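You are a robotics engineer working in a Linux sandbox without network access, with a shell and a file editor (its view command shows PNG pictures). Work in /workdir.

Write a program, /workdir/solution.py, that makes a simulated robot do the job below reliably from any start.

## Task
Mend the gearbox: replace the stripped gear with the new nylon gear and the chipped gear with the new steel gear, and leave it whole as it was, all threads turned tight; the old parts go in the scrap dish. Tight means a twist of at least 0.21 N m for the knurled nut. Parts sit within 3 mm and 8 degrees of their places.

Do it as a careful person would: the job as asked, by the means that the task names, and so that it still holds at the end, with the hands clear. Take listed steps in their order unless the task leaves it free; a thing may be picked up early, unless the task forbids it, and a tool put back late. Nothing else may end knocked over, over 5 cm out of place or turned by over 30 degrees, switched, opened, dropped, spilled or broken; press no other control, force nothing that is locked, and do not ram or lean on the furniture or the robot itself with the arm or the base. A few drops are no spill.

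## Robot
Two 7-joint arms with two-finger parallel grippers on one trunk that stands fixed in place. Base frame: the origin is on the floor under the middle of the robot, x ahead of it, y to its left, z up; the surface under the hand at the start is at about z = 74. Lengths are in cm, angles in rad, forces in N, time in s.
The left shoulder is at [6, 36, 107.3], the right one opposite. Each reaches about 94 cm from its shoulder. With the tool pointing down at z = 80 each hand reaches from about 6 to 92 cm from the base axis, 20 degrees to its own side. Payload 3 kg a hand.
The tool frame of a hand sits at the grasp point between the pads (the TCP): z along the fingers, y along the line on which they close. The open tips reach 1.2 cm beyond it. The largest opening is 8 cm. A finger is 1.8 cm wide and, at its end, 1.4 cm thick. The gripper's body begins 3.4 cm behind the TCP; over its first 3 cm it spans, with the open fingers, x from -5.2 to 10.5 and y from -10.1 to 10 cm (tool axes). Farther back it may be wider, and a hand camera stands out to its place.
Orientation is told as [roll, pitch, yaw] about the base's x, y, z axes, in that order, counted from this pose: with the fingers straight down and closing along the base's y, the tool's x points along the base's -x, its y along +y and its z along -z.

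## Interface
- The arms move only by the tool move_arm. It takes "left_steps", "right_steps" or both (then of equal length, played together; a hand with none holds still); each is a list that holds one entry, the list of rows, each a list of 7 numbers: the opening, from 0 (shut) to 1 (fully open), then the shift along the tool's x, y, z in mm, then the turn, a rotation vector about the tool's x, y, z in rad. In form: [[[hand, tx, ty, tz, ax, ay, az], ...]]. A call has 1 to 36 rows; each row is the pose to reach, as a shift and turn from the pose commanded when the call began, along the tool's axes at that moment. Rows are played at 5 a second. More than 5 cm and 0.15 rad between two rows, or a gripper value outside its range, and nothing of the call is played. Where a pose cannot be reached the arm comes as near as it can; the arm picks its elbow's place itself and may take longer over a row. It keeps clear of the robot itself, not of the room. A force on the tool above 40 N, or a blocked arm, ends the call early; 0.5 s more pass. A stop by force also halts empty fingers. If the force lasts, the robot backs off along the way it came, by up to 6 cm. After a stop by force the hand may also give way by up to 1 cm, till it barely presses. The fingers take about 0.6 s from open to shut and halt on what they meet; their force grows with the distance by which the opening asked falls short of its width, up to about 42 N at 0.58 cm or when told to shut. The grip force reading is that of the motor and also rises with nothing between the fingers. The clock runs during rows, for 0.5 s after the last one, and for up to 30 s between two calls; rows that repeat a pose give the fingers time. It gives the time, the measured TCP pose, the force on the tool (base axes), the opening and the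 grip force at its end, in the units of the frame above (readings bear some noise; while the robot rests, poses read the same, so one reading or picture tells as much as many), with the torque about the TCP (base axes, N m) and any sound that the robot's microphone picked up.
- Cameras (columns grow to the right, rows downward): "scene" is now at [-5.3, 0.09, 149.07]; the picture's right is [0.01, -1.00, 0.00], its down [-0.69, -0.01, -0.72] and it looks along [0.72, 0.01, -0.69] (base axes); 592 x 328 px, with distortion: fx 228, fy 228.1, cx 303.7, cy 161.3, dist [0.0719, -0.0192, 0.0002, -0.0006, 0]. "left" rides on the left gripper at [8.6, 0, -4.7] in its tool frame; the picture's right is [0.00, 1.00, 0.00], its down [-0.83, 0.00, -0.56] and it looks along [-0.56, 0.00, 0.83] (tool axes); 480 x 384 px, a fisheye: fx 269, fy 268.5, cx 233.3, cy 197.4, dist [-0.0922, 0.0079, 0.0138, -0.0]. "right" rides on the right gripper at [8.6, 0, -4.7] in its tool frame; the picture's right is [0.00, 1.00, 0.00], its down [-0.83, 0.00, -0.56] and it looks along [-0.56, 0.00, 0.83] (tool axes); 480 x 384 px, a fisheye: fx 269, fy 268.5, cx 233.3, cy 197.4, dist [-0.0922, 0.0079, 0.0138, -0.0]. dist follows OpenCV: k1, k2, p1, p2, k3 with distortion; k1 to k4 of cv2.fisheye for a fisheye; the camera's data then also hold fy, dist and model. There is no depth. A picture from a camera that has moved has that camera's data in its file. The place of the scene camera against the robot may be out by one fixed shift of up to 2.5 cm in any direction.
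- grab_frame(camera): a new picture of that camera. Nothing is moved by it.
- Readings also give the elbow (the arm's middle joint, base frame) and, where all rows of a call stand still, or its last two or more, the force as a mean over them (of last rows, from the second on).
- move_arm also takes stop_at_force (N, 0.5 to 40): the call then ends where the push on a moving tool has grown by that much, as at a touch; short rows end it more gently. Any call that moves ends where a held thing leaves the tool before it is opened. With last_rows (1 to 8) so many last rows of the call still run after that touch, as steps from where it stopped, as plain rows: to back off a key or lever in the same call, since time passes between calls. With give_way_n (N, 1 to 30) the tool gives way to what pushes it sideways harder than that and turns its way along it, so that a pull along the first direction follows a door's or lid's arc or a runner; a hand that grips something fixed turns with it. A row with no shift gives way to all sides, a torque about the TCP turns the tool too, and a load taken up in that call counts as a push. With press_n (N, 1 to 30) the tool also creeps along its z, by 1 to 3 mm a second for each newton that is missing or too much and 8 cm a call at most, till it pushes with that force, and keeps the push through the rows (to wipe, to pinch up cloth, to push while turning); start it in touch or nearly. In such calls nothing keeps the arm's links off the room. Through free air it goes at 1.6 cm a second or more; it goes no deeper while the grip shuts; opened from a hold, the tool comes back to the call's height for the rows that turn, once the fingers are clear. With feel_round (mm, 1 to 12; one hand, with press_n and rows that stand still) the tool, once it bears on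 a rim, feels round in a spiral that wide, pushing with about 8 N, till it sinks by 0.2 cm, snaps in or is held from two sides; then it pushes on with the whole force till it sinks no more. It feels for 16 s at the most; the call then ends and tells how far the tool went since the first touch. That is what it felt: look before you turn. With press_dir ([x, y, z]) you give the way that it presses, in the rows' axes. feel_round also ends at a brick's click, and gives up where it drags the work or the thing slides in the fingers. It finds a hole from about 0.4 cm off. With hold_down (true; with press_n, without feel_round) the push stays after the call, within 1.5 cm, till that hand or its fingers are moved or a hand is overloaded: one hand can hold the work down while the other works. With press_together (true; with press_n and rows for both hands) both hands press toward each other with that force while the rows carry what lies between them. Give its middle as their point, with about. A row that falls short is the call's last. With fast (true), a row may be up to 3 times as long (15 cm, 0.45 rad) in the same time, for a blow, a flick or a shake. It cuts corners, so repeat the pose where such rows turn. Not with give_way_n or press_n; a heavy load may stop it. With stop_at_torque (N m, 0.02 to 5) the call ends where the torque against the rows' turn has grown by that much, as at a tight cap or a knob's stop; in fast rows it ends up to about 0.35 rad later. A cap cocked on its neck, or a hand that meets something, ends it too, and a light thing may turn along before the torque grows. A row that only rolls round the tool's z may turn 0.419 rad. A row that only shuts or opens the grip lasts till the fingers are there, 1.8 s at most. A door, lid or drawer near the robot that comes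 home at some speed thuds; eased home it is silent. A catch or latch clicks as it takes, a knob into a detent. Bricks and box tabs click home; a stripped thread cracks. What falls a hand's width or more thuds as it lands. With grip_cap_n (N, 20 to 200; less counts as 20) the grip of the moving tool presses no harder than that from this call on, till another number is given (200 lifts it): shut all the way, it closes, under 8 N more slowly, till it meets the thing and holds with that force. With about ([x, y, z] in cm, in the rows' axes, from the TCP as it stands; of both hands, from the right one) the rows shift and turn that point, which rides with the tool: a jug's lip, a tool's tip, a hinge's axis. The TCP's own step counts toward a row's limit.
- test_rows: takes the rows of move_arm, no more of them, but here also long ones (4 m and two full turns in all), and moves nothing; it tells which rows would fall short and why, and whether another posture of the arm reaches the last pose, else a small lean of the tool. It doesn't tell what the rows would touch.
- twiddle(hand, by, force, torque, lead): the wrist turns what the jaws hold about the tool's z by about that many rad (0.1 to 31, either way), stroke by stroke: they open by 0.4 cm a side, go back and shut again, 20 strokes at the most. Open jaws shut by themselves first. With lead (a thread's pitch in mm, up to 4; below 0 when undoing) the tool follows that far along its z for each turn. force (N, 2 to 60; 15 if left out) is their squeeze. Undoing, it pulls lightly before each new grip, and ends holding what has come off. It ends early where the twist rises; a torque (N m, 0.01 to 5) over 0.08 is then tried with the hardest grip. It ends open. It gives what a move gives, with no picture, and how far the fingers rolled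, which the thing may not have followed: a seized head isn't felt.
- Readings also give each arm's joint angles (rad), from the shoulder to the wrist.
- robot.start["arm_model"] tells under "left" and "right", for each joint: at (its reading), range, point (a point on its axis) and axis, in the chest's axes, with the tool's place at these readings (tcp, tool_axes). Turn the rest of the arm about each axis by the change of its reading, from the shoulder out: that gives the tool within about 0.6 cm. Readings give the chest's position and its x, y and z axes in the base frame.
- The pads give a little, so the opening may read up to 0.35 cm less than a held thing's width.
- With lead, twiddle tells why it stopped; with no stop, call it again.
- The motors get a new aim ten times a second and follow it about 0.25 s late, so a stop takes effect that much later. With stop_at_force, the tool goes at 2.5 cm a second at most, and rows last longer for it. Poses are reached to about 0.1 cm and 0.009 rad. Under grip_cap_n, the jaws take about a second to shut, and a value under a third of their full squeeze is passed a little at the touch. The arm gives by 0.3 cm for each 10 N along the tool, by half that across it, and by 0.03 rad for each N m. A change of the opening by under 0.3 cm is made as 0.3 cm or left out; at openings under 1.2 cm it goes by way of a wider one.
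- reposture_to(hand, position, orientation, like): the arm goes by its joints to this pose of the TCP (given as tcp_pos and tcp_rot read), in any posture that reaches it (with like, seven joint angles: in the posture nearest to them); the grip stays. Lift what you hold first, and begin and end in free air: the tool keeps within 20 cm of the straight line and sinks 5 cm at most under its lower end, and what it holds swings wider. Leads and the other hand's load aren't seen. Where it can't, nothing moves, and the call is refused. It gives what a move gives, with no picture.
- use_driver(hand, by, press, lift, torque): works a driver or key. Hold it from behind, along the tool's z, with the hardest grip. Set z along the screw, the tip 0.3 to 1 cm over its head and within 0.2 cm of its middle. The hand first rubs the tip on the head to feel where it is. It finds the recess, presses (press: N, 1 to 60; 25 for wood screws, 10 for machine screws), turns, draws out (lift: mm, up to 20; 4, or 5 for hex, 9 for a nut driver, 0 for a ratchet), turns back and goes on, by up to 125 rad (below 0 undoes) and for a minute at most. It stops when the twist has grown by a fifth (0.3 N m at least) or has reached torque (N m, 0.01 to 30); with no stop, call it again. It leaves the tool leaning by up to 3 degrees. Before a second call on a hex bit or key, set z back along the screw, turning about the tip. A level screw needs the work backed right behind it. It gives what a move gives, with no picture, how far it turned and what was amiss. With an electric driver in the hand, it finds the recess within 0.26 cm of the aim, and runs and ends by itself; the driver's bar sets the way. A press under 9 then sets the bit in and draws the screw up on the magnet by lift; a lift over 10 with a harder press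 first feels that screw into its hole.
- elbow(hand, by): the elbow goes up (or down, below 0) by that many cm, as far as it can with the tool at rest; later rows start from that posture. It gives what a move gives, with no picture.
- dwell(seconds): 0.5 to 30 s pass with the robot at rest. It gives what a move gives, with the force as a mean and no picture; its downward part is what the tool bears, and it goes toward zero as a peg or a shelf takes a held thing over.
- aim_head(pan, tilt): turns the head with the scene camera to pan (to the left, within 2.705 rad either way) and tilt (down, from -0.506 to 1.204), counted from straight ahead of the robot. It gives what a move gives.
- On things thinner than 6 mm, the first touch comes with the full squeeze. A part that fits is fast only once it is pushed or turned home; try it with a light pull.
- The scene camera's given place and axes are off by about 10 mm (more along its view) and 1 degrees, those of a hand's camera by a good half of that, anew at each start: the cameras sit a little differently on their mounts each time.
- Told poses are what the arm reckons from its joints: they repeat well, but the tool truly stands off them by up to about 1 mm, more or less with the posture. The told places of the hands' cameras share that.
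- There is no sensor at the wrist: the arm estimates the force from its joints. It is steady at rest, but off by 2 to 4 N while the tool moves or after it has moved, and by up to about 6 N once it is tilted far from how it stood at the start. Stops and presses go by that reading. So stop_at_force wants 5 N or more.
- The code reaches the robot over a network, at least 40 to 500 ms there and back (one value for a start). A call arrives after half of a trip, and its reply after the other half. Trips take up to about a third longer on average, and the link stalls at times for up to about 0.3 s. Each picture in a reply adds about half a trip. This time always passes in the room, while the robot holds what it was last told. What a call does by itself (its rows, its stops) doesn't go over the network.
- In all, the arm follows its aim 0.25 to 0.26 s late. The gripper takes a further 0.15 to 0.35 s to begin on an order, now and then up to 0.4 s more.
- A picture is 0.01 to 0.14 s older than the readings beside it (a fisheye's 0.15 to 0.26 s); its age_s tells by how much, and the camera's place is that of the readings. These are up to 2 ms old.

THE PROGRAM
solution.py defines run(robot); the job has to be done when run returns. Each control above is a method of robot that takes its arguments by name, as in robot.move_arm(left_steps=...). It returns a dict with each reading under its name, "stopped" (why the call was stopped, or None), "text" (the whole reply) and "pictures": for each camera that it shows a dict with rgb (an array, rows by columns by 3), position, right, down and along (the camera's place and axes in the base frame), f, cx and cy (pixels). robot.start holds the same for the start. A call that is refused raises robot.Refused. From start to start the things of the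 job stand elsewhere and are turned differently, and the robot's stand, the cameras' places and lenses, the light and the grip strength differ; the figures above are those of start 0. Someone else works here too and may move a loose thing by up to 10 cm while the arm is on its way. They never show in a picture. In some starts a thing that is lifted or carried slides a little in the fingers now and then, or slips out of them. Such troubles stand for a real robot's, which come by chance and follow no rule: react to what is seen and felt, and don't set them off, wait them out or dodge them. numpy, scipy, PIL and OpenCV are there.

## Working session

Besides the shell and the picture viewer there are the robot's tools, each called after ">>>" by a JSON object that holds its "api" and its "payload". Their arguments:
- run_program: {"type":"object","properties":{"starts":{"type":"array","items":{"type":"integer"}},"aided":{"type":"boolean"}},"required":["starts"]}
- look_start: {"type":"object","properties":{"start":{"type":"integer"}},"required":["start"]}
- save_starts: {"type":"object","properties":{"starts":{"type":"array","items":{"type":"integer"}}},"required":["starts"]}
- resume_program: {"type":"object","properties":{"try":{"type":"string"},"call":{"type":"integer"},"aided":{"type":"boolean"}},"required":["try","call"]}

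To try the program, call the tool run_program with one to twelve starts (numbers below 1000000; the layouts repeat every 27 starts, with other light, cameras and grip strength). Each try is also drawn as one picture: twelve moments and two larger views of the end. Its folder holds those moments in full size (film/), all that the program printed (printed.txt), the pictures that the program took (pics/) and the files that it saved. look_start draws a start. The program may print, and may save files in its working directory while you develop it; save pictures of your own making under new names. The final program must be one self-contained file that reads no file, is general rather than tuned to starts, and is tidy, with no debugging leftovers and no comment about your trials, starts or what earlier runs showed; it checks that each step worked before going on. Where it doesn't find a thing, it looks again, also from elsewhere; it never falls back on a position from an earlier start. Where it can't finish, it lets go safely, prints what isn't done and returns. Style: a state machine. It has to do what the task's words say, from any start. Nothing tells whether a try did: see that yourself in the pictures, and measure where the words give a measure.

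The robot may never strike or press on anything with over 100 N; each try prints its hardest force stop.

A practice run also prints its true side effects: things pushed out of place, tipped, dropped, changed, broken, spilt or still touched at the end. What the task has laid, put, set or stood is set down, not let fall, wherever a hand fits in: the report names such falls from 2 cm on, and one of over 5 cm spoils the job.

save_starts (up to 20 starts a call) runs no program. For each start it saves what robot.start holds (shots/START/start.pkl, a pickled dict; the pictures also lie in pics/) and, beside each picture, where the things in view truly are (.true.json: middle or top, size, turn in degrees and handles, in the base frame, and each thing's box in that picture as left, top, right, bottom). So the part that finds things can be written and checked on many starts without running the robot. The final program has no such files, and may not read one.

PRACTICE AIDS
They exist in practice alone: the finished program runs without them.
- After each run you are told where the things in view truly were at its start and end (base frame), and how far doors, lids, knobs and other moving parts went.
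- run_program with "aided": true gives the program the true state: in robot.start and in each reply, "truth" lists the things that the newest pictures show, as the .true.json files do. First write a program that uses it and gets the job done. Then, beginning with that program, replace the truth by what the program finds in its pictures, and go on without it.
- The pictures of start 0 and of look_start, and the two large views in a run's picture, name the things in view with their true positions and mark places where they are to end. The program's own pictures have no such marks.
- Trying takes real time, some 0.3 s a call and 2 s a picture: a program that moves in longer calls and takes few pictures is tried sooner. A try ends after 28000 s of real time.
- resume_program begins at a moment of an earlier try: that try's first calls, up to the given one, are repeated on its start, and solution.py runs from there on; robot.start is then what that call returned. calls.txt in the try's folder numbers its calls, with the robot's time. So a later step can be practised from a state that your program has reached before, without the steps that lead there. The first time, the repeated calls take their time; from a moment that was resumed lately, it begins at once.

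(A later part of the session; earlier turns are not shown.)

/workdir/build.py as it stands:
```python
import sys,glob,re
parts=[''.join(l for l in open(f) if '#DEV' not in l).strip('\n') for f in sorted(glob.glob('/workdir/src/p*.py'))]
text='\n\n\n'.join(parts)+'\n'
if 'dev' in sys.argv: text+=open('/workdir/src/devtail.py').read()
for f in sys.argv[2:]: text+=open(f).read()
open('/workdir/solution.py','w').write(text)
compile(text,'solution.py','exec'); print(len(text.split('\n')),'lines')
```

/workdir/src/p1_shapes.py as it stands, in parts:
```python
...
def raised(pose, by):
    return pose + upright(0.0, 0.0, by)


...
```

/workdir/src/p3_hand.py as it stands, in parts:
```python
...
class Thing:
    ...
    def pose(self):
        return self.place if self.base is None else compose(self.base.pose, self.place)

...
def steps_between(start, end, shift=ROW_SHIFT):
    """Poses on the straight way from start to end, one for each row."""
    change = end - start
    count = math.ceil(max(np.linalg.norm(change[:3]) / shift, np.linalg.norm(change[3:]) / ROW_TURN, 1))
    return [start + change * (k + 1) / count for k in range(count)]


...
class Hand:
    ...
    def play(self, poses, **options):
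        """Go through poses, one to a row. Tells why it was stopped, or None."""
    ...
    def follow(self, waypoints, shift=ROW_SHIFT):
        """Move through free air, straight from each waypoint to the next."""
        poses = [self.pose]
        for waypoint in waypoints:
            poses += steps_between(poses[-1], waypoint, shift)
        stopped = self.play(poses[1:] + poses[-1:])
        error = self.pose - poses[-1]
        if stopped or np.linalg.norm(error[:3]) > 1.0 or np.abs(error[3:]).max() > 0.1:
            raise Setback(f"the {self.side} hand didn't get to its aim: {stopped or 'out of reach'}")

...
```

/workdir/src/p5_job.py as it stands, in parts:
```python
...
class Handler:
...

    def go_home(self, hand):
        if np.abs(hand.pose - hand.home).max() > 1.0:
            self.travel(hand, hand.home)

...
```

>>> {"api": "run_program", "payload": {"starts": [7,0,5,13], "aided": true}}

```text
start 7: the program crashed; ended at 0 s after 0 calls; force stops 0; side effects: none; picture: runs/017_start7/film.png
truly, at the start (base frame, cm): gear case middle [56.1, -1.0, 79.6], turned -124.0 degrees; nylon gear middle [65.2, 21.7, 75.9], turned -61.0 degrees; steel gear middle [54.3, 30.0, 75.4], turned -102.0 degrees; gearbox cover middle [52.5, -5.5, 81.2], turned -124.0 degrees; knurled nut middle [51.2, -6.9, 84.7], turned -124.0 degrees; scrap top [63.0, -28.0, 74.4], turned -90.0 degrees; scrap dish middle [63.0, -28.0, 75.1], turned -90.0 degrees; leaflet middle [92.5, 1.2, 87.3], turned -99.0 degrees
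truly, at the end (base frame, cm): gear case middle [56.1, -1.0, 79.6], turned -124.0 degrees; nylon gear middle [65.2, 21.7, 75.9], turned -61.0 degrees; steel gear middle [54.3, 30.0, 75.4], turned -102.0 degrees; gearbox cover middle [52.5, -5.5, 81.2], turned -124.0 degrees; knurled nut middle [51.2, -6.9, 84.7], turned -124.0 degrees; scrap top [63.0, -28.0, 74.4], turned -90.0 degrees; scrap dish middle [63.0, -28.0, 75.1], turned -90.0 degrees; leaflet middle [92.5, 1.2, 87.3], turned -99.0 degrees
Traceback (most recent call last):
  File "solution.py", line 1268, in run
    try: _run(_Proxy(robot))
         ~~~~^^^^^^^^^^^^^^^
  File "solution.py", line 1194, in run
    Job(robot).run()
    ~~~~~~~~~~~~~~^^
  File "solution.py", line 1082, in run
    state = getattr(self, state.name.lower())()
  File "solution.py", line 1240, in f
    try: out = orig(self, *a, **k)
               ~~~~^^^^^^^^^^^^^^^
  File "solution.py", line 1109, in survey
    self.handler.survey([scene.case, scene.dish, scene.steel, scene.nylon])
    ~~~~~~~~~~~~~~~~~~~^^^^^^^^^^^^^^^^^^^^^^^^^^^^^^^^^^^^^^^^^^^^^^^^^^^^
  File "solution.py", line 1240, in f
    try: out = orig(self, *a, **k)
               ~~~~^^^^^^^^^^^^^^^
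  File "solution.py", line 831, in survey
    self.travel(self.use(hand), upright(x, y * hand.sign, z, yaw * hand.sign))
                ~~~~~~~~^^^^^^
  File "solution.py", line 805, in use
    self.go_home(other)
    ~~~~~~~~~~~~^^^^^^^
  File "solution.py", line 799, in go_home
    self.travel(hand, hand.home)
    ~~~~~~~~~~~^^^^^^^^^^^^^^^^^
  File "solution.py", line 794, in travel
    hand.follow([np.r_[pose[:2], z, pose[3:]] for pose, z in zip(way, heights)][heights[0] < hand.pose[2] + 0.3:]
                ~~~~~~~~~~~~~~~~~~~~~~~~~~~~~~~~~~~~~~~~~~~~~~~~~~~~~~~~~~~~~~~^^^^^^^^^^^^^^^^^^^^^^^^^^^^^^^^^^
TypeError: slice indices must be integers or None or have an __index__ method

start 0: the program crashed; ended at 0 s after 0 calls; force stops 0; side effects: none; picture: runs/017_start0/film.png
truly, at the start (base frame, cm): gear case middle [76.2, 20.3, 79.6], turned -73.0 degrees; nylon gear middle [61.9, 13.2, 75.9], turned -80.0 degrees; steel gear middle [70.5, 39.1, 75.4], turned -95.0 degrees; gearbox cover middle [77.5, 14.6, 81.2], turned -73.0 degrees; knurled nut middle [77.8, 12.7, 84.7], turned -73.0 degrees; scrap top [68.0, -23.0, 74.4], turned -90.0 degrees; scrap dish middle [68.0, -23.0, 75.1], turned -90.0 degrees
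truly, at the end (base frame, cm): gear case middle [76.2, 20.3, 79.6], turned -73.0 degrees; nylon gear middle [61.9, 13.2, 75.9], turned -80.0 degrees; steel gear middle [70.5, 39.1, 75.4], turned -95.0 degrees; gearbox cover middle [77.5, 14.6, 81.2], turned -73.0 degrees; knurled nut middle [77.8, 12.7, 84.7], turned -73.0 degrees; scrap top [68.0, -23.0, 74.4], turned -90.0 degrees; scrap dish middle [68.0, -23.0, 75.1], turned -90.0 degrees
Traceback (most recent call last):
  File "solution.py", line 1268, in run
    try: _run(_Proxy(robot))
         ~~~~^^^^^^^^^^^^^^^
  File "solution.py", line 1194, in run
    Job(robot).run()
    ~~~~~~~~~~~~~~^^
  File "solution.py", line 1082, in run
    state = getattr(self, state.name.lower())()
  File "solution.py", line 1240, in f
    try: out = orig(self, *a, **k)
               ~~~~^^^^^^^^^^^^^^^
  File "solution.py", line 1109, in survey
    self.handler.survey([scene.case, scene.dish, scene.steel, scene.nylon])
    ~~~~~~~~~~~~~~~~~~~^^^^^^^^^^^^^^^^^^^^^^^^^^^^^^^^^^^^^^^^^^^^^^^^^^^^
  File "solution.py", line 1240, in f
    try: out = orig(self, *a, **k)
               ~~~~^^^^^^^^^^^^^^^
  File "solution.py", line 831, in survey
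    self.travel(self.use(hand), upright(x, y * hand.sign, z, yaw * hand.sign))
                ~~~~~~~~^^^^^^
  File "solution.py", line 805, in use
    self.go_home(other)
    ~~~~~~~~~~~~^^^^^^^
  File "solution.py", line 799, in go_home
    self.travel(hand, hand.home)
    ~~~~~~~~~~~^^^^^^^^^^^^^^^^^
  File "solution.py", line 794, in travel
    hand.follow([np.r_[pose[:2], z, pose[3:]] for pose, z in zip(way, heights)][heights[0] < hand.pose[2] + 0.3:]
                ~~~~~~~~~~~~~~~~~~~~~~~~~~~~~~~~~~~~~~~~~~~~~~~~~~~~~~~~~~~~~~~^^^^^^^^^^^^^^^^^^^^^^^^^^^^^^^^^^
TypeError: slice indices must be integers or None or have an __index__ method

start 5: the program crashed; ended at 0 s after 0 calls; force stops 0; side effects: none; picture: runs/017_start5/film.png
truly, at the start (base frame, cm): gear case middle [75.1, -7.2, 79.6], turned -48.0 degrees; nylon gear middle [74.7, 13.2, 75.9], turned -107.0 degrees; steel gear middle [70.1, 26.3, 75.4], turned -79.0 degrees; gearbox cover middle [78.6, -11.8, 81.2], turned -48.0 degrees; knurled nut middle [79.7, -13.4, 84.7], turned -48.0 degrees; scrap top [73.0, -33.0, 74.4], turned -90.0 degrees; scrap dish middle [73.0, -33.0, 75.1], turned -90.0 degrees
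truly, at the end (base frame, cm): gear case middle [75.1, -7.2, 79.6], turned -48.0 degrees; nylon gear middle [74.7, 13.2, 75.9], turned -107.0 degrees; steel gear middle [70.1, 26.3, 75.4], turned -79.0 degrees; gearbox cover middle [78.6, -11.8, 81.2], turned -48.0 degrees; knurled nut middle [79.7, -13.4, 84.7], turned -48.0 degrees; scrap top [73.0, -33.0, 74.4], turned -90.0 degrees; scrap dish middle [73.0, -33.0, 75.1], turned -90.0 degrees
Traceback (most recent call last):
  File "solution.py", line 1268, in run
    try: _run(_Proxy(robot))
         ~~~~^^^^^^^^^^^^^^^
  File "solution.py", line 1194, in run
    Job(robot).run()
    ~~~~~~~~~~~~~~^^
  File "solution.py", line 1082, in run
    state = getattr(self, state.name.lower())()
  File "solution.py", line 1240, in f
    try: out = orig(self, *a, **k)
               ~~~~^^^^^^^^^^^^^^^
  File "solution.py", line 1109, in survey
    self.handler.survey([scene.case, scene.dish, scene.steel, scene.nylon])
    ~~~~~~~~~~~~~~~~~~~^^^^^^^^^^^^^^^^^^^^^^^^^^^^^^^^^^^^^^^^^^^^^^^^^^^^
  File "solution.py", line 1240, in f
    try: out = orig(self, *a, **k)
               ~~~~^^^^^^^^^^^^^^^
  File "solution.py", line 831, in survey
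    self.travel(self.use(hand), upright(x, y * hand.sign, z, yaw * hand.sign))
                ~~~~~~~~^^^^^^
  File "solution.py", line 805, in use
    self.go_home(other)
    ~~~~~~~~~~~~^^^^^^^
  File "solution.py", line 799, in go_home
    self.travel(hand, hand.home)
    ~~~~~~~~~~~^^^^^^^^^^^^^^^^^
  File "solution.py", line 794, in travel
    hand.follow([np.r_[pose[:2], z, pose[3:]] for pose, z in zip(way, heights)][heights[0] < hand.pose[2] + 0.3:]
                ~~~~~~~~~~~~~~~~~~~~~~~~~~~~~~~~~~~~~~~~~~~~~~~~~~~~~~~~~~~~~~~^^^^^^^^^^^^^^^^^^^^^^^^^^^^^^^^^^
TypeError: slice indices must be integers or None or have an __index__ method

start 13: the program crashed; ended at 0 s after 0 calls; force stops 0; side effects: none; picture: runs/017_start13/film.png
truly, at the start (base frame, cm): gear case middle [74.3, 5.9, 79.6], turned -62.0 degrees; nylon gear middle [55.6, 31.7, 75.9], turned -111.0 degrees; steel gear middle [79.5, 36.6, 75.4], turned -101.0 degrees; gearbox cover middle [76.5, 0.6, 81.2], turned -62.0 degrees; knurled nut middle [77.2, -1.2, 84.7], turned -62.0 degrees; scrap top [68.0, -18.0, 74.4], turned -90.0 degrees; scrap dish middle [68.0, -18.0, 75.1], turned -90.0 degrees
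truly, at the end (base frame, cm): gear case middle [74.3, 5.9, 79.6], turned -62.0 degrees; nylon gear middle [55.6, 31.7, 75.9], turned -111.0 degrees; steel gear middle [79.5, 36.6, 75.4], turned -101.0 degrees; gearbox cover middle [76.5, 0.6, 81.2], turned -62.0 degrees; knurled nut middle [77.2, -1.2, 84.7], turned -62.0 degrees; scrap top [68.0, -18.0, 74.4], turned -90.0 degrees; scrap dish middle [68.0, -18.0, 75.1], turned -90.0 degrees
Traceback (most recent call last):
  File "solution.py", line 1268, in run
    try: _run(_Proxy(robot))
         ~~~~^^^^^^^^^^^^^^^
  File "solution.py", line 1194, in run
    Job(robot).run()
    ~~~~~~~~~~~~~~^^
  File "solution.py", line 1082, in run
    state = getattr(self, state.name.lower())()
  File "solution.py", line 1240, in f
    try: out = orig(self, *a, **k)
               ~~~~^^^^^^^^^^^^^^^
  File "solution.py", line 1109, in survey
    self.handler.survey([scene.case, scene.dish, scene.steel, scene.nylon])
    ~~~~~~~~~~~~~~~~~~~^^^^^^^^^^^^^^^^^^^^^^^^^^^^^^^^^^^^^^^^^^^^^^^^^^^^
  File "solution.py", line 1240, in f
    try: out = orig(self, *a, **k)
               ~~~~^^^^^^^^^^^^^^^
  File "solution.py", line 831, in survey
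    self.travel(self.use(hand), upright(x, y * hand.sign, z, yaw * hand.sign))
                ~~~~~~~~^^^^^^
  File "solution.py", line 805, in use
    self.go_home(other)
    ~~~~~~~~~~~~^^^^^^^
  File "solution.py", line 799, in go_home
    self.travel(hand, hand.home)
    ~~~~~~~~~~~^^^^^^^^^^^^^^^^^
  File "solution.py", line 794, in travel
    hand.follow([np.r_[pose[:2], z, pose[3:]] for pose, z in zip(way, heights)][heights[0] < hand.pose[2] + 0.3:]
                ~~~~~~~~~~~~~~~~~~~~~~~~~~~~~~~~~~~~~~~~~~~~~~~~~~~~~~~~~~~~~~~^^^^^^^^^^^^^^^^^^^^^^^^^^^^^^^^^^
TypeError: slice indices must be integers or None or have an __index__ method
```

```bash
cd /workdir && python3 - <<'EOF'
s=open('src/p5_job.py').read()
old=s[s.index("        hand.follow([np.r_[pose[:2], z, pose[3:]]"):s.index("    def go_home")]
new='''        hand.follow([raised(pose, z - pose[2]) for pose, z in zip(way, heights)] + [aim])

'''
s=s.replace(old,new)
open('src/p5_job.py','w').write(s)
s=open('src/p3_hand.py').read()
s=s.replace('''            poses += steps_between(poses[-1], waypoint, shift)
        stopped = self.play(poses[1:] + poses[-1:])
        error = self.pose - poses[-1]
''','''            if np.abs(waypoint - poses[-1]).max() > 0.001:
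                poses += steps_between(poses[-1], waypoint, shift)
        stopped = self.play(poses[1:] + poses[-1:])
        error = self.pose - poses[-1]
''')
open('src/p3_hand.py','w').write(s)
EOF
python3 build.py dev
```

```text
1271 lines
```

>>> {"api": "run_program", "payload": {"starts": [7], "aided": true}}

```text
start 7: the program ran to its end; ended at 656 s after 236 calls; force stops 0; side effects: none; picture: runs/018_start7/film.png
truly, at the start (base frame, cm): gear case middle [56.1, -1.0, 79.6], turned -124.0 degrees; nylon gear middle [65.2, 21.7, 75.9], turned -61.0 degrees; steel gear middle [54.3, 30.0, 75.4], turned -102.0 degrees; gearbox cover middle [52.5, -5.5, 81.2], turned -124.0 degrees; knurled nut middle [51.2, -6.9, 84.7], turned -124.0 degrees; scrap top [63.0, -28.0, 74.4], turned -90.0 degrees; scrap dish middle [63.0, -28.0, 75.1], turned -90.0 degrees; leaflet middle [92.5, 1.2, 87.3], turned -99.0 degrees
truly, at the end (base frame, cm): gear case middle [56.1, -1.0, 79.6], turned -124.0 degrees; nylon gear middle [65.2, 21.7, 75.9], turned -61.0 degrees; steel gear middle [54.3, 30.0, 75.4], turned -102.0 degrees; gearbox cover middle [48.0, -47.0, 76.6], turned -124.0 degrees; knurled nut middle [63.8, -12.7, 74.9], turned 131.0 degrees; stripped gear middle [66.3, -30.2, 76.3], turned -154.0 degrees; chipped gear middle [60.1, -28.0, 75.8], turned -149.0 degrees; scrap top [63.0, -28.0, 74.4], turned -90.0 degrees; scrap dish middle [63.0, -28.0, 75.1], turned -90.0 degrees
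FIT_NYLON_GEAR: can't get a steady look at the gear case
FIT_NYLON_GEAR: the left hand didn't get to its aim: stopped in row 7 (left hand): the arm was blocked (forearm on something outside); the commanded pose is now the measured one
FIT_NYLON_GEAR: the left hand didn't get to its aim: stopped in row 9 (left hand): the arm was blocked (forearm on something outside); the commanded pose is now the measured one
FIT_NYLON_GEAR: the left hand didn't get to its aim: stopped in row 10 (left hand): the arm was blocked; the commanded pose is now the measured one
FIT_NYLON_GEAR: the left hand didn't get to its aim: stopped in row 10 (left hand): the arm was blocked; the commanded pose is now the measured one
FIT_NYLON_GEAR: the left hand didn't get to its aim: stopped in row 10 (left hand): the arm was blocked; the commanded pose is now the measured one
clearing up: the left hand didn't get to its aim: stopped in row 2 (left hand): the arm was blocked (forearm on something outside); the commanded pose is now the measured one
clearing up: the left hand didn't get to its aim: stopped in row 3 (left hand): the arm was blocked (forearm on something outside); the commanded pose is now the measured one
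clearing up: the left hand didn't get to its aim: stopped in row 2 (left hand): the arm was blocked (forearm on something outside); the commanded pose is now the measured one
Not done: FIT_NYLON_GEAR, FIT_STEEL_GEAR, FIT_COVER, START_NUT, TIGHTEN_NUT, INSPECT
```

```bash
cd /workdir; grep -v "move {'[a-z_]*': [0-9]*} " runs/018_start7/log.txt | cut -c1-260 | head -210
```

```text
 > survey
   > survey
     #3 picture v001 left
     #6 picture v002 right
     = spot True gear case on None [50.92 -7.   74.    0.    0.   -2.15] ERR [-0.25 -0.1   0.  ] tilt 0.00 yaw 0.012 sup [0.67, 0.52] 
     = spot True scrap dish on None [ 62.77 -28.66  74.     0.     0.    -1.55] ERR [-0.23 -0.66  0.  ] tilt 0.00 yaw 0.025 sup [0.88, 0.85] 
     = spot True steel gear on None [53.83 29.95 74.    0.    0.    0.  ] ERR [-0.47 -0.05  0.  ] tilt 0.00 sup [0.67, 0.34] 
     = spot True nylon gear on None [64.87 21.7  74.    0.    0.    0.  ] ERR [-0.33  0.    0.  ] tilt 0.00 sup [0.79, 0.2] 
 = survey State.REMOVE_NUT
 > remove_nut
   > reach_for right knurled nut
     = choose_yaw 0.573324446032431
     > look_at right gear case 0.573324446032431
       #8 picture v003 right
       = spot True gear case on None [51.17 -7.29 74.    0.    0.   -2.17] ERR [ 0.   -0.38  0.  ] tilt 0.00 yaw -0.005 sup [0.4] 
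       = track True gear case on None [51.17 -7.29 74.    0.    0.   -2.17] ERR [ 0.   -0.38  0.  ] tilt 0.00 yaw -0.005 sup [0.4] 
       > calibrate_on right gear case
         #10 picture v004 right
         #12 picture v005 right
         #14 picture v006 right
         #16 picture v007 right
       = calibrate_on None gear case on None [51.2  -6.89 74.    0.    0.   -2.17] ERR [0.04 0.01 0.  ] tilt 0.00 yaw -0.003 sup [] [ 0.26 -0.47  1.3   0.58  0.24  0.15]
       #18 picture v008 right
       = track True gear case on None [51.19 -6.9  74.    0.    0.   -2.17] ERR [0.03 0.01 0.  ] tilt 0.00 yaw -0.004 sup [0.88] 
     = choose_yaw 0.5721344771054985
     #21 40.5 move {'right_steps': 9, 'stop_at_force': 8} [51.16, -6.88, 85.3] [-0.002, -0.002, 0.573] F [-0.8, 2.7, 0.9] Tz 0.18 g 4.2 0.0 
   #22 108.1 twid {'by': -20, 'force': 30, 'lead': -1.25} [51.18, -6.97, 85.55] [0.002, -0.002, -1.694] F [-0.3, 0.6, 0.6] Tz 0.06 g 4.56 0.0 fingers rolled: -16.581|strokes: 6
   #24 183.8 twid {'by': -20, 'force': 30, 'lead': -1.25} [51.18, -6.96, 85.87] [0.002, -0.012, -1.683] F [-0.3, 2.7, -0.1] Tz 0.02 g 4.47 0.0 fingers rolled: -15.708|strokes: 6
   #26 216.2 twid {'by': -20, 'force': 30, 'lead': -1.25} [51.17, -6.87, 86.42] [0.005, -0.005, -1.679] F [0.0, 1.1, -1.3] Tz 0.07 g 2.87 28.5 fingers rolled: -6.283|strokes: 3|stopped: it has come off its thread and is still held
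   > lift right knurled nut [51.17 -6.87 84.92  0.01 -0.01  4.6 ]
     #27 picture v009 right
     = measure_grip None knurled nut on right [51.23 -6.86 85.05  0.   -0.03 -1.68] ERR [0.03 0.04 0.05] tilt 0.00 sup [0.71] [-0.03  0.05 -1.37 -0.   -0.03  0.  ]
     #28 218.0 move {'right_steps': 5, 'stop_at_force': 25} [51.15, -6.87, 87.93] [0.005, -0.005, -1.679] F [-1.6, 3.1, -1.9] Tz -0.07 g 2.87 37.4 
   = free_spot [ 64.   -13.    74.     0.     0.    -1.68]
   > set_down right [ 64.   -13.    74.     0.     0.    -1.68] None
     = choose_yaw 2.035592984818151
     #30 picture v010 right
     = measure_grip None knurled nut on right [ 64.17 -13.21  77.13  -0.     0.05   2.04] ERR [ 0.17 -0.31  0.23] tilt 0.03 sup [0.7] [-0.27  0.02 -1.28 -0.    0.01 -0.  ]
     #32 226.6 move {'right_steps': 5, 'stop_at_force': 6} [63.84, -12.79, 75.42] [0.002, -0.019, 2.032] F [0.3, 2.3, 0.3] Tz 0.24 g 2.87 37.0 stopped in row 4 (right hand): the force on the tool changed by as much as was asked; the commanded pose now lies on 
 = remove_nut State.REMOVE_COVER
 > remove_cover
   > pick right cover
     > reach_for right cover
       = choose_yaw -0.5623295366908158
       > look_at right gear case -0.5623295366908158
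         #36 picture v011 right
         = track True gear case on None [51.22 -6.88 74.    0.    0.   -2.17] ERR [0.05 0.02 0.  ] tilt 0.00 yaw -0.001 sup [0.82] 
       = choose_yaw -0.5623467603286306
       #39 240.2 move {'right_steps': 8, 'stop_at_force': 8} [51.27, -6.83, 83.44] [-0.004, -0.001, -0.562] F [0.0, 1.7, -0.7] Tz 0.2 g 4.87 0.0 
     > lift right cover [51.22 -6.88 78.6   0.    0.   -2.17]
       #41 picture v012 right
       = measure_grip None cover on right [51.26 -6.87 78.67 -0.    0.   -2.16] ERR [0.07 0.04 0.07] tilt 0.00 yaw 0.003 sup [0.53] [-0.01  0.03 -4.76 -0.    0.01 -1.6 ]
       #42 247.6 move {'right_steps': 24, 'stop_at_force': 25} [51.21, -6.93, 90.41] [-0.007, 0.002, -0.562] F [-0.1, 1.7, -5.4] Tz -0.11 g 3.58 36.9 
   = free_spot [ 46.69 -48.41  74.     0.     0.    -2.16]
   > set_down right [ 46.69 -48.41  74.     0.     0.    -2.16] None
     #44 picture v013 right
     = measure_grip None cover on right [ 46.88 -48.38  76.81  -0.01   0.01  -2.17] ERR [-0.01  0.02  0.11] tilt 0.00 yaw -0.003 sup [0.83] [-0.02  0.07 -4.78 -0.01  0.01 -1.61]
     #47 256.4 move {'right_steps': 5, 'stop_at_force': 6} [46.63, -48.43, 78.81] [-0.002, -0.014, -0.558] F [-1.2, 0.1, -2.9] Tz 0.05 g 3.58 36.7 stopped in row 5 (right hand): the force on the tool changed by as much as was asked; the commanded pose now lies
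 = remove_cover State.SCRAP_CHIPPED_GEAR
 > scrap_chipped_gear
   > pick right chipped gear
     > reach_for right chipped gear
       = choose_yaw 0.5721172534676836
       > look_at right gear case 0.5721172534676836
         #50 picture v014 right
         = track True gear case on None [51.13 -6.92 74.    0.    0.   -2.17] ERR [-0.03 -0.01  0.  ] tilt 0.00 yaw -0.008 sup [0.87] 
       = choose_yaw 0.5724478309603296
       #54 269.6 move {'right_steps': 6, 'stop_at_force': 8} [51.13, -6.86, 81.95] [0.004, -0.007, 0.569] F [0.1, 3.0, 1.8] Tz 0.2 g 3.46 0.1 
     > lift right chipped gear [51.13 -6.92 78.7   0.    0.   -2.17]
       #56 picture v015 right
       = measure_grip None chipped gear on right [51.1  -6.87 78.7  -0.    0.   -2.17] ERR [0.   0.03 0.  ] tilt 0.00 sup [0.26] [-0.03  0.   -3.24  0.   -0.01 -2.74]
       #57 276.9 move {'right_steps': 23, 'stop_at_force': 25} [51.12, -6.86, 88.8] [0.004, -0.007, 0.569] F [-0.6, 1.6, -4.5] Tz 0.01 g 2.16 36.8 
   > look_at right scrap dish
     #59 picture v016 right
     = measure_grip None chipped gear on right [ 62.76 -28.55  87.09   0.01  -0.01  -2.61] ERR [-0.14  0.05  0.09] tilt 0.02 sup [0.57] [-0.06  0.07 -3.18  0.   -0.   -2.74]
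     = track True scrap dish on None [ 62.92 -28.    74.     0.     0.    -1.58] ERR [-0.08 -0.    0.  ] tilt 0.00 yaw -0.007 sup [0.97] 
   = dish_spot [ 59.67 -27.98  74.4    0.     0.     0.  ]
   > set_down right [ 59.67 -27.98  74.4    0.     0.     0.  ] scrap dish
     = choose_yaw 0.14839142466304914
     #61 picture v017 right
     = measure_grip None chipped gear on right [ 59.3  -28.06  77.5    0.01  -0.02  -2.59] ERR [-0.4  -0.06  0.2 ] tilt 0.00 sup [0.62] [-0.41 -0.01 -3.07  0.01 -0.03 -2.74]
     #63 285.6 move {'right_steps': 5, 'stop_at_force': 6} [60.04, -27.98, 77.63] [0.016, -0.019, 0.149] F [-0.4, 1.1, -1.1] Tz 0.13 g 2.16 36.7 stopped in row 5 (right hand): the force on the tool changed by as much as was asked; the commanded pose now lies o
 = scrap_chipped_gear State.SCRAP_STRIPPED_GEAR
 > scrap_stripped_gear
   > pick right stripped gear
     > reach_for right stripped gear
       = choose_yaw 0.6022459014134167
       > look_at right gear case 0.6022459014134167
         #66 picture v018 right
         = track True gear case on None [51.11 -6.87 74.    0.    0.   -2.17] ERR [-0.06  0.03  0.  ] tilt 0.00 yaw -0.011 sup [0.83] 
       = choose_yaw 0.6029663990979481
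       #69 297.2 move {'right_steps': 9, 'stop_at_force': 8} [53.64, -3.22, 80.1] [-0.003, 0.006, 0.604] F [-0.9, 2.2, 1.2] Tz 0.27 g 3.42 0.0 
     > lift right stripped gear [53.64 -3.2  77.    0.    0.   -2.17]
       #71 picture v019 right
       = measure_grip None stripped gear on right [53.68 -3.1  77.08  0.    0.03 -2.17] ERR [-0.02  0.1   0.08] tilt 0.00 sup [0.68] [ 0.11  0.08 -3.03  0.    0.03 -2.79]
       #72 302.7 move {'right_steps': 14, 'stop_at_force': 25} [53.67, -3.28, 84.15] [-0.004, 0.005, 0.613] F [-0.8, 2.9, -1.6] Tz -0.03 g 2.13 37.1 
   > look_at right scrap dish
     #74 picture v020 right
     = measure_grip None stripped gear on right [ 62.91 -27.91  87.03   0.     0.04  -2.65] ERR [0.11 0.09 0.03] tilt 0.00 sup [0.57] [ 0.17  0.13 -3.08  0.    0.04 -2.79]
     = track True scrap dish on None [ 62.92 -27.98  74.     0.     0.    -1.58] ERR [-0.08  0.02  0.  ] tilt 0.00 yaw -0.008 sup [0.97] 
   = dish_spot [ 65.91 -30.25  74.4    0.     0.     0.  ]
   > set_down right [ 65.91 -30.25  74.4    0.     0.     0.  ] scrap dish
     = choose_yaw 0.09562465336495364
     #76 picture v021 right
     = measure_grip None stripped gear on right [ 65.54 -30.32  77.55  -0.    -0.01  -2.7 ] ERR [-0.36 -0.02  0.25] tilt 0.03 sup [0.67] [-0.18  0.07 -2.98  0.    0.03 -2.79]
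     #80 313.7 move {'right_steps': 5, 'stop_at_force': 6} [66.22, -30.25, 77.57] [-0.007, 0.028, 0.092] F [-0.5, 0.8, 0.3] Tz 0.03 g 2.13 37.1 stopped in row 5 (right hand): the force on the tool changed by as much as was asked; the commanded pose now lies on
 = scrap_stripped_gear State.FIT_NYLON_GEAR
 > fit_nylon_gear
   > look_at left gear case
     #84 picture v022 left
     = spot False gear case on None [51.11 -6.87 74.    0.    0.   -2.17] ERR [-0.06  0.03  0.  ] tilt 0.00 yaw -0.011 sup [0.76] 
     = track False gear case on None [51.11 -6.87 74.    0.    0.   -2.17] ERR [-0.06  0.03  0.  ] tilt 0.00 yaw -0.011 sup [0.76] 
     > look_round left gear case
       #86 picture v023 left
       = spot False gear case on None [51.11 -6.87 74.    0.    0.   -2.17] ERR [-0.06  0.03  0.  ] tilt 0.00 yaw -0.011 sup [0.87] 
       #88 picture v024 left
       = spot False gear case on None [51.11 -6.87 74.    0.    0.   -2.17] ERR [-0.06  0.03  0.  ] tilt 0.00 yaw -0.011 sup [0.75] 
       #90 picture v025 left
       = spot False gear case on None [51.11 -6.87 74.    0.    0.   -2.17] ERR [-0.06  0.03  0.  ] tilt 0.00 yaw -0.011 sup [0.85] 
       > survey
         #92 picture v026 left
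         #95 picture v027 right
         = spot True gear case on None [50.96 -7.23 74.    0.    0.   -2.16] ERR [-0.2  -0.33  0.  ] tilt 0.00 yaw 0.004 sup [0.91, 0.62] 
     #98 picture v028 left
     = spot False gear case on None [50.96 -7.23 74.    0.    0.   -2.16] ERR [-0.2  -0.33  0.  ] tilt 0.00 yaw 0.004 sup [0.56] 
     = track False gear case on None [50.96 -7.23 74.    0.    0.   -2.16] ERR [-0.2  -0.33  0.  ] tilt 0.00 yaw 0.004 sup [0.56] 
     > look_round left gear case
       #100 picture v029 left
       = spot False gear case on None [50.96 -7.23 74.    0.    0.   -2.16] ERR [-0.2  -0.33  0.  ] tilt 0.00 yaw 0.004 sup [0.76] 
       #102 picture v030 left
       = spot False gear case on None [50.96 -7.23 74.    0.    0.   -2.16] ERR [-0.2  -0.33  0.  ] tilt 0.00 yaw 0.004 sup [0.66] 
       #104 picture v031 left
       = spot False gear case on None [50.96 -7.23 74.    0.    0.   -2.16] ERR [-0.2  -0.33  0.  ] tilt 0.00 yaw 0.004 sup [0.54] 
       > survey
         #106 picture v032 left
         #109 picture v033 right
         = spot True gear case on None [50.96 -7.24 74.    0.    0.   -2.16] ERR [-0.21 -0.34  0.  ] tilt 0.00 yaw 0.002 sup [0.9, 0.62] 
     #112 picture v034 left
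     = spot False gear case on None [50.96 -7.24 74.    0.    0.   -2.16] ERR [-0.21 -0.34  0.  ] tilt 0.00 yaw 0.002 sup [0.52] 
     = track False gear case on None [50.96 -7.24 74.    0.    0.   -2.16] ERR [-0.21 -0.34  0.  ] tilt 0.00 yaw 0.002 sup [0.52] 
     > look_round left gear case
       #114 picture v035 left
       = spot False gear case on None [50.96 -7.24 74.    0.    0.   -2.16] ERR [-0.21 -0.34  0.  ] tilt 0.00 yaw 0.002 sup [0.74] 
       #116 picture v036 left
       = spot False gear case on None [50.96 -7.24 74.    0.    0.   -2.16] ERR [-0.21 -0.34  0.  ] tilt 0.00 yaw 0.002 sup [0.66] 
       #118 picture v037 left
       = spot False gear case on None [50.96 -7.24 74.    0.    0.   -2.16] ERR [-0.21 -0.34  0.  ] tilt 0.00 yaw 0.002 sup [0.56] 
       > survey
         #120 picture v038 left
         #123 picture v039 right
         = spot False gear case on None [50.96 -7.24 74.    0.    0.   -2.16] ERR [-0.21 -0.34  0.  ] tilt 0.00 yaw 0.002 sup [0.91, 0.59] 
         #126 picture v040 left
         #129 picture v041 right
         = spot True gear case on None [51.05 -6.84 74.    0.    0.   -2.18] ERR [-0.11  0.06  0.  ] tilt 0.00 yaw -0.012 sup [0.81, 0.82] 
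     #132 picture v042 left
     = spot False gear case on None [51.05 -6.84 74.    0.    0.   -2.18] ERR [-0.11  0.06  0.  ] tilt 0.00 yaw -0.012 sup [0.76] 
     = track False gear case on None [51.05 -6.84 74.    0.    0.   -2.18] ERR [-0.11  0.06  0.  ] tilt 0.00 yaw -0.012 sup [0.76] 
     > look_round left gear case
       #134 picture v043 left
       = spot False gear case on None [51.05 -6.84 74.    0.    0.   -2.18] ERR [-0.11  0.06  0.  ] tilt 0.00 yaw -0.012 sup [0.87] 
       #136 picture v044 left
       = spot False gear case on None [51.05 -6.84 74.    0.    0.   -2.18] ERR [-0.11  0.06  0.  ] tilt 0.00 yaw -0.012 sup [0.73] 
       #138 picture v045 left
       = spot False gear case on None [51.05 -6.84 74.    0.    0.   -2.18] ERR [-0.11  0.06  0.  ] tilt 0.00 yaw -0.012 sup [0.86] 
       > survey
         #140 picture v046 left
         #143 picture v047 right
         = spot True gear case on None [50.96 -7.25 74.    0.    0.   -2.16] ERR [-0.2  -0.35  0.  ] tilt 0.00 yaw 0.006 sup [0.9, 0.62] 
     SETBACK can't get a steady look at the gear case
 > fit_nylon_gear
   > look_at left gear case
     #146 picture v048 left
     = spot False gear case on None [50.96 -7.25 74.    0.    0.   -2.16] ERR [-0.2  -0.35  0.  ] tilt 0.00 yaw 0.006 sup [0.53] 
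     = track False gear case on None [50.96 -7.25 74.    0.    0.   -2.16] ERR [-0.2  -0.35  0.  ] tilt 0.00 yaw 0.006 sup [0.53] 
     > look_round left gear case
       #148 picture v049 left
       = spot False gear case on None [50.96 -7.25 74.    0.    0.   -2.16] ERR [-0.2  -0.35  0.  ] tilt 0.00 yaw 0.006 sup [0.71] 
       #150 picture v050 left
       = spot False gear case on None [50.96 -7.25 74.    0.    0.   -2.16] ERR [-0.2  -0.35  0.  ] tilt 0.00 yaw 0.006 sup [0.68] 
       #152 picture v051 left
       = spot False gear case on None [50.96 -7.25 74.    0.    0.   -2.16] ERR [-0.2  -0.35  0.  ] tilt 0.00 yaw 0.006 sup [0.5] 
       > survey
         #154 picture v052 left
         #157 picture v053 right
         = spot True gear case on None [51.   -7.28 74.    0.    0.   -2.16] ERR [-0.17 -0.38  0.  ] tilt 0.00 yaw 0.005 sup [0.89, 0.64] 
     #160 picture v054 left
     = spot False gear case on None [51.   -7.28 74.    0.    0.   -2.16] ERR [-0.17 -0.38  0.  ] tilt 0.00 yaw 0.005 sup [0.51] 
     = track False gear case on None [51.   -7.28 74.    0.    0.   -2.16] ERR [-0.17 -0.38  0.  ] tilt 0.00 yaw 0.005 sup [0.51] 
     > look_round left gear case
       #162 picture v055 left
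       = spot False gear case on None [51.   -7.28 74.    0.    0.   -2.16] ERR [-0.17 -0.38  0.  ] tilt 0.00 yaw 0.005 sup [0.72] 
       #164 picture v056 left
       = spot False gear case on None [51.   -7.28 74.    0.    0.   -2.16] ERR [-0.17 -0.38  0.  ] tilt 0.00 yaw 0.005 sup [0.65] 
       #166 picture v057 left
       = spot False gear case on None [51.   -7.28 74.    0.    0.   -2.16] ERR [-0.17 -0.38  0.  ] tilt 0.00 yaw 0.005 sup [0.56] 
       > survey
         #168 picture v058 left
         #171 picture v059 right
         = spot False gear case on None [51.   -7.28 74.    0.    0.   -2.16] ERR [-0.17 -0.38  0.  ] tilt 0.00 yaw 0.005 sup [0.9, 0.62] 
         #174 picture v060 left
         #177 picture v061 right
         = spot True gear case on None [51.06 -6.83 74.    0.    0.   -2.18] ERR [-0.1   0.07  0.  ] tilt 0.00 yaw -0.011 sup [0.77, 0.86] 
     #180 picture v062 left
     = spot False gear case on None [51.06 -6.83 74.    0.    0.   -2.18] ERR [-0.1   0.07  0.  ] tilt 0.00 yaw -0.011 sup [0.76] 
     = track False gear case on None [51.06 -6.83 74.    0.    0.   -2.18] ERR [-0.1   0.07  0.  ] tilt 0.00 yaw -0.011 sup [0.76] 
     > look_round left gear case
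       #182 picture v063 left
       = spot False gear case on None [51.06 -6.83 74.    0.    0.   -2.18] ERR [-0.1   0.07  0.  ] tilt 0.00 yaw -0.011 sup [0.88] 
       #184 picture v064 left
       = spot False gear case on None [51.06 -6.83 74.    0.    0.   -2.18] ERR [-0.1   0.07  0.  ] tilt 0.00 yaw -0.011 sup [0.79] 
```

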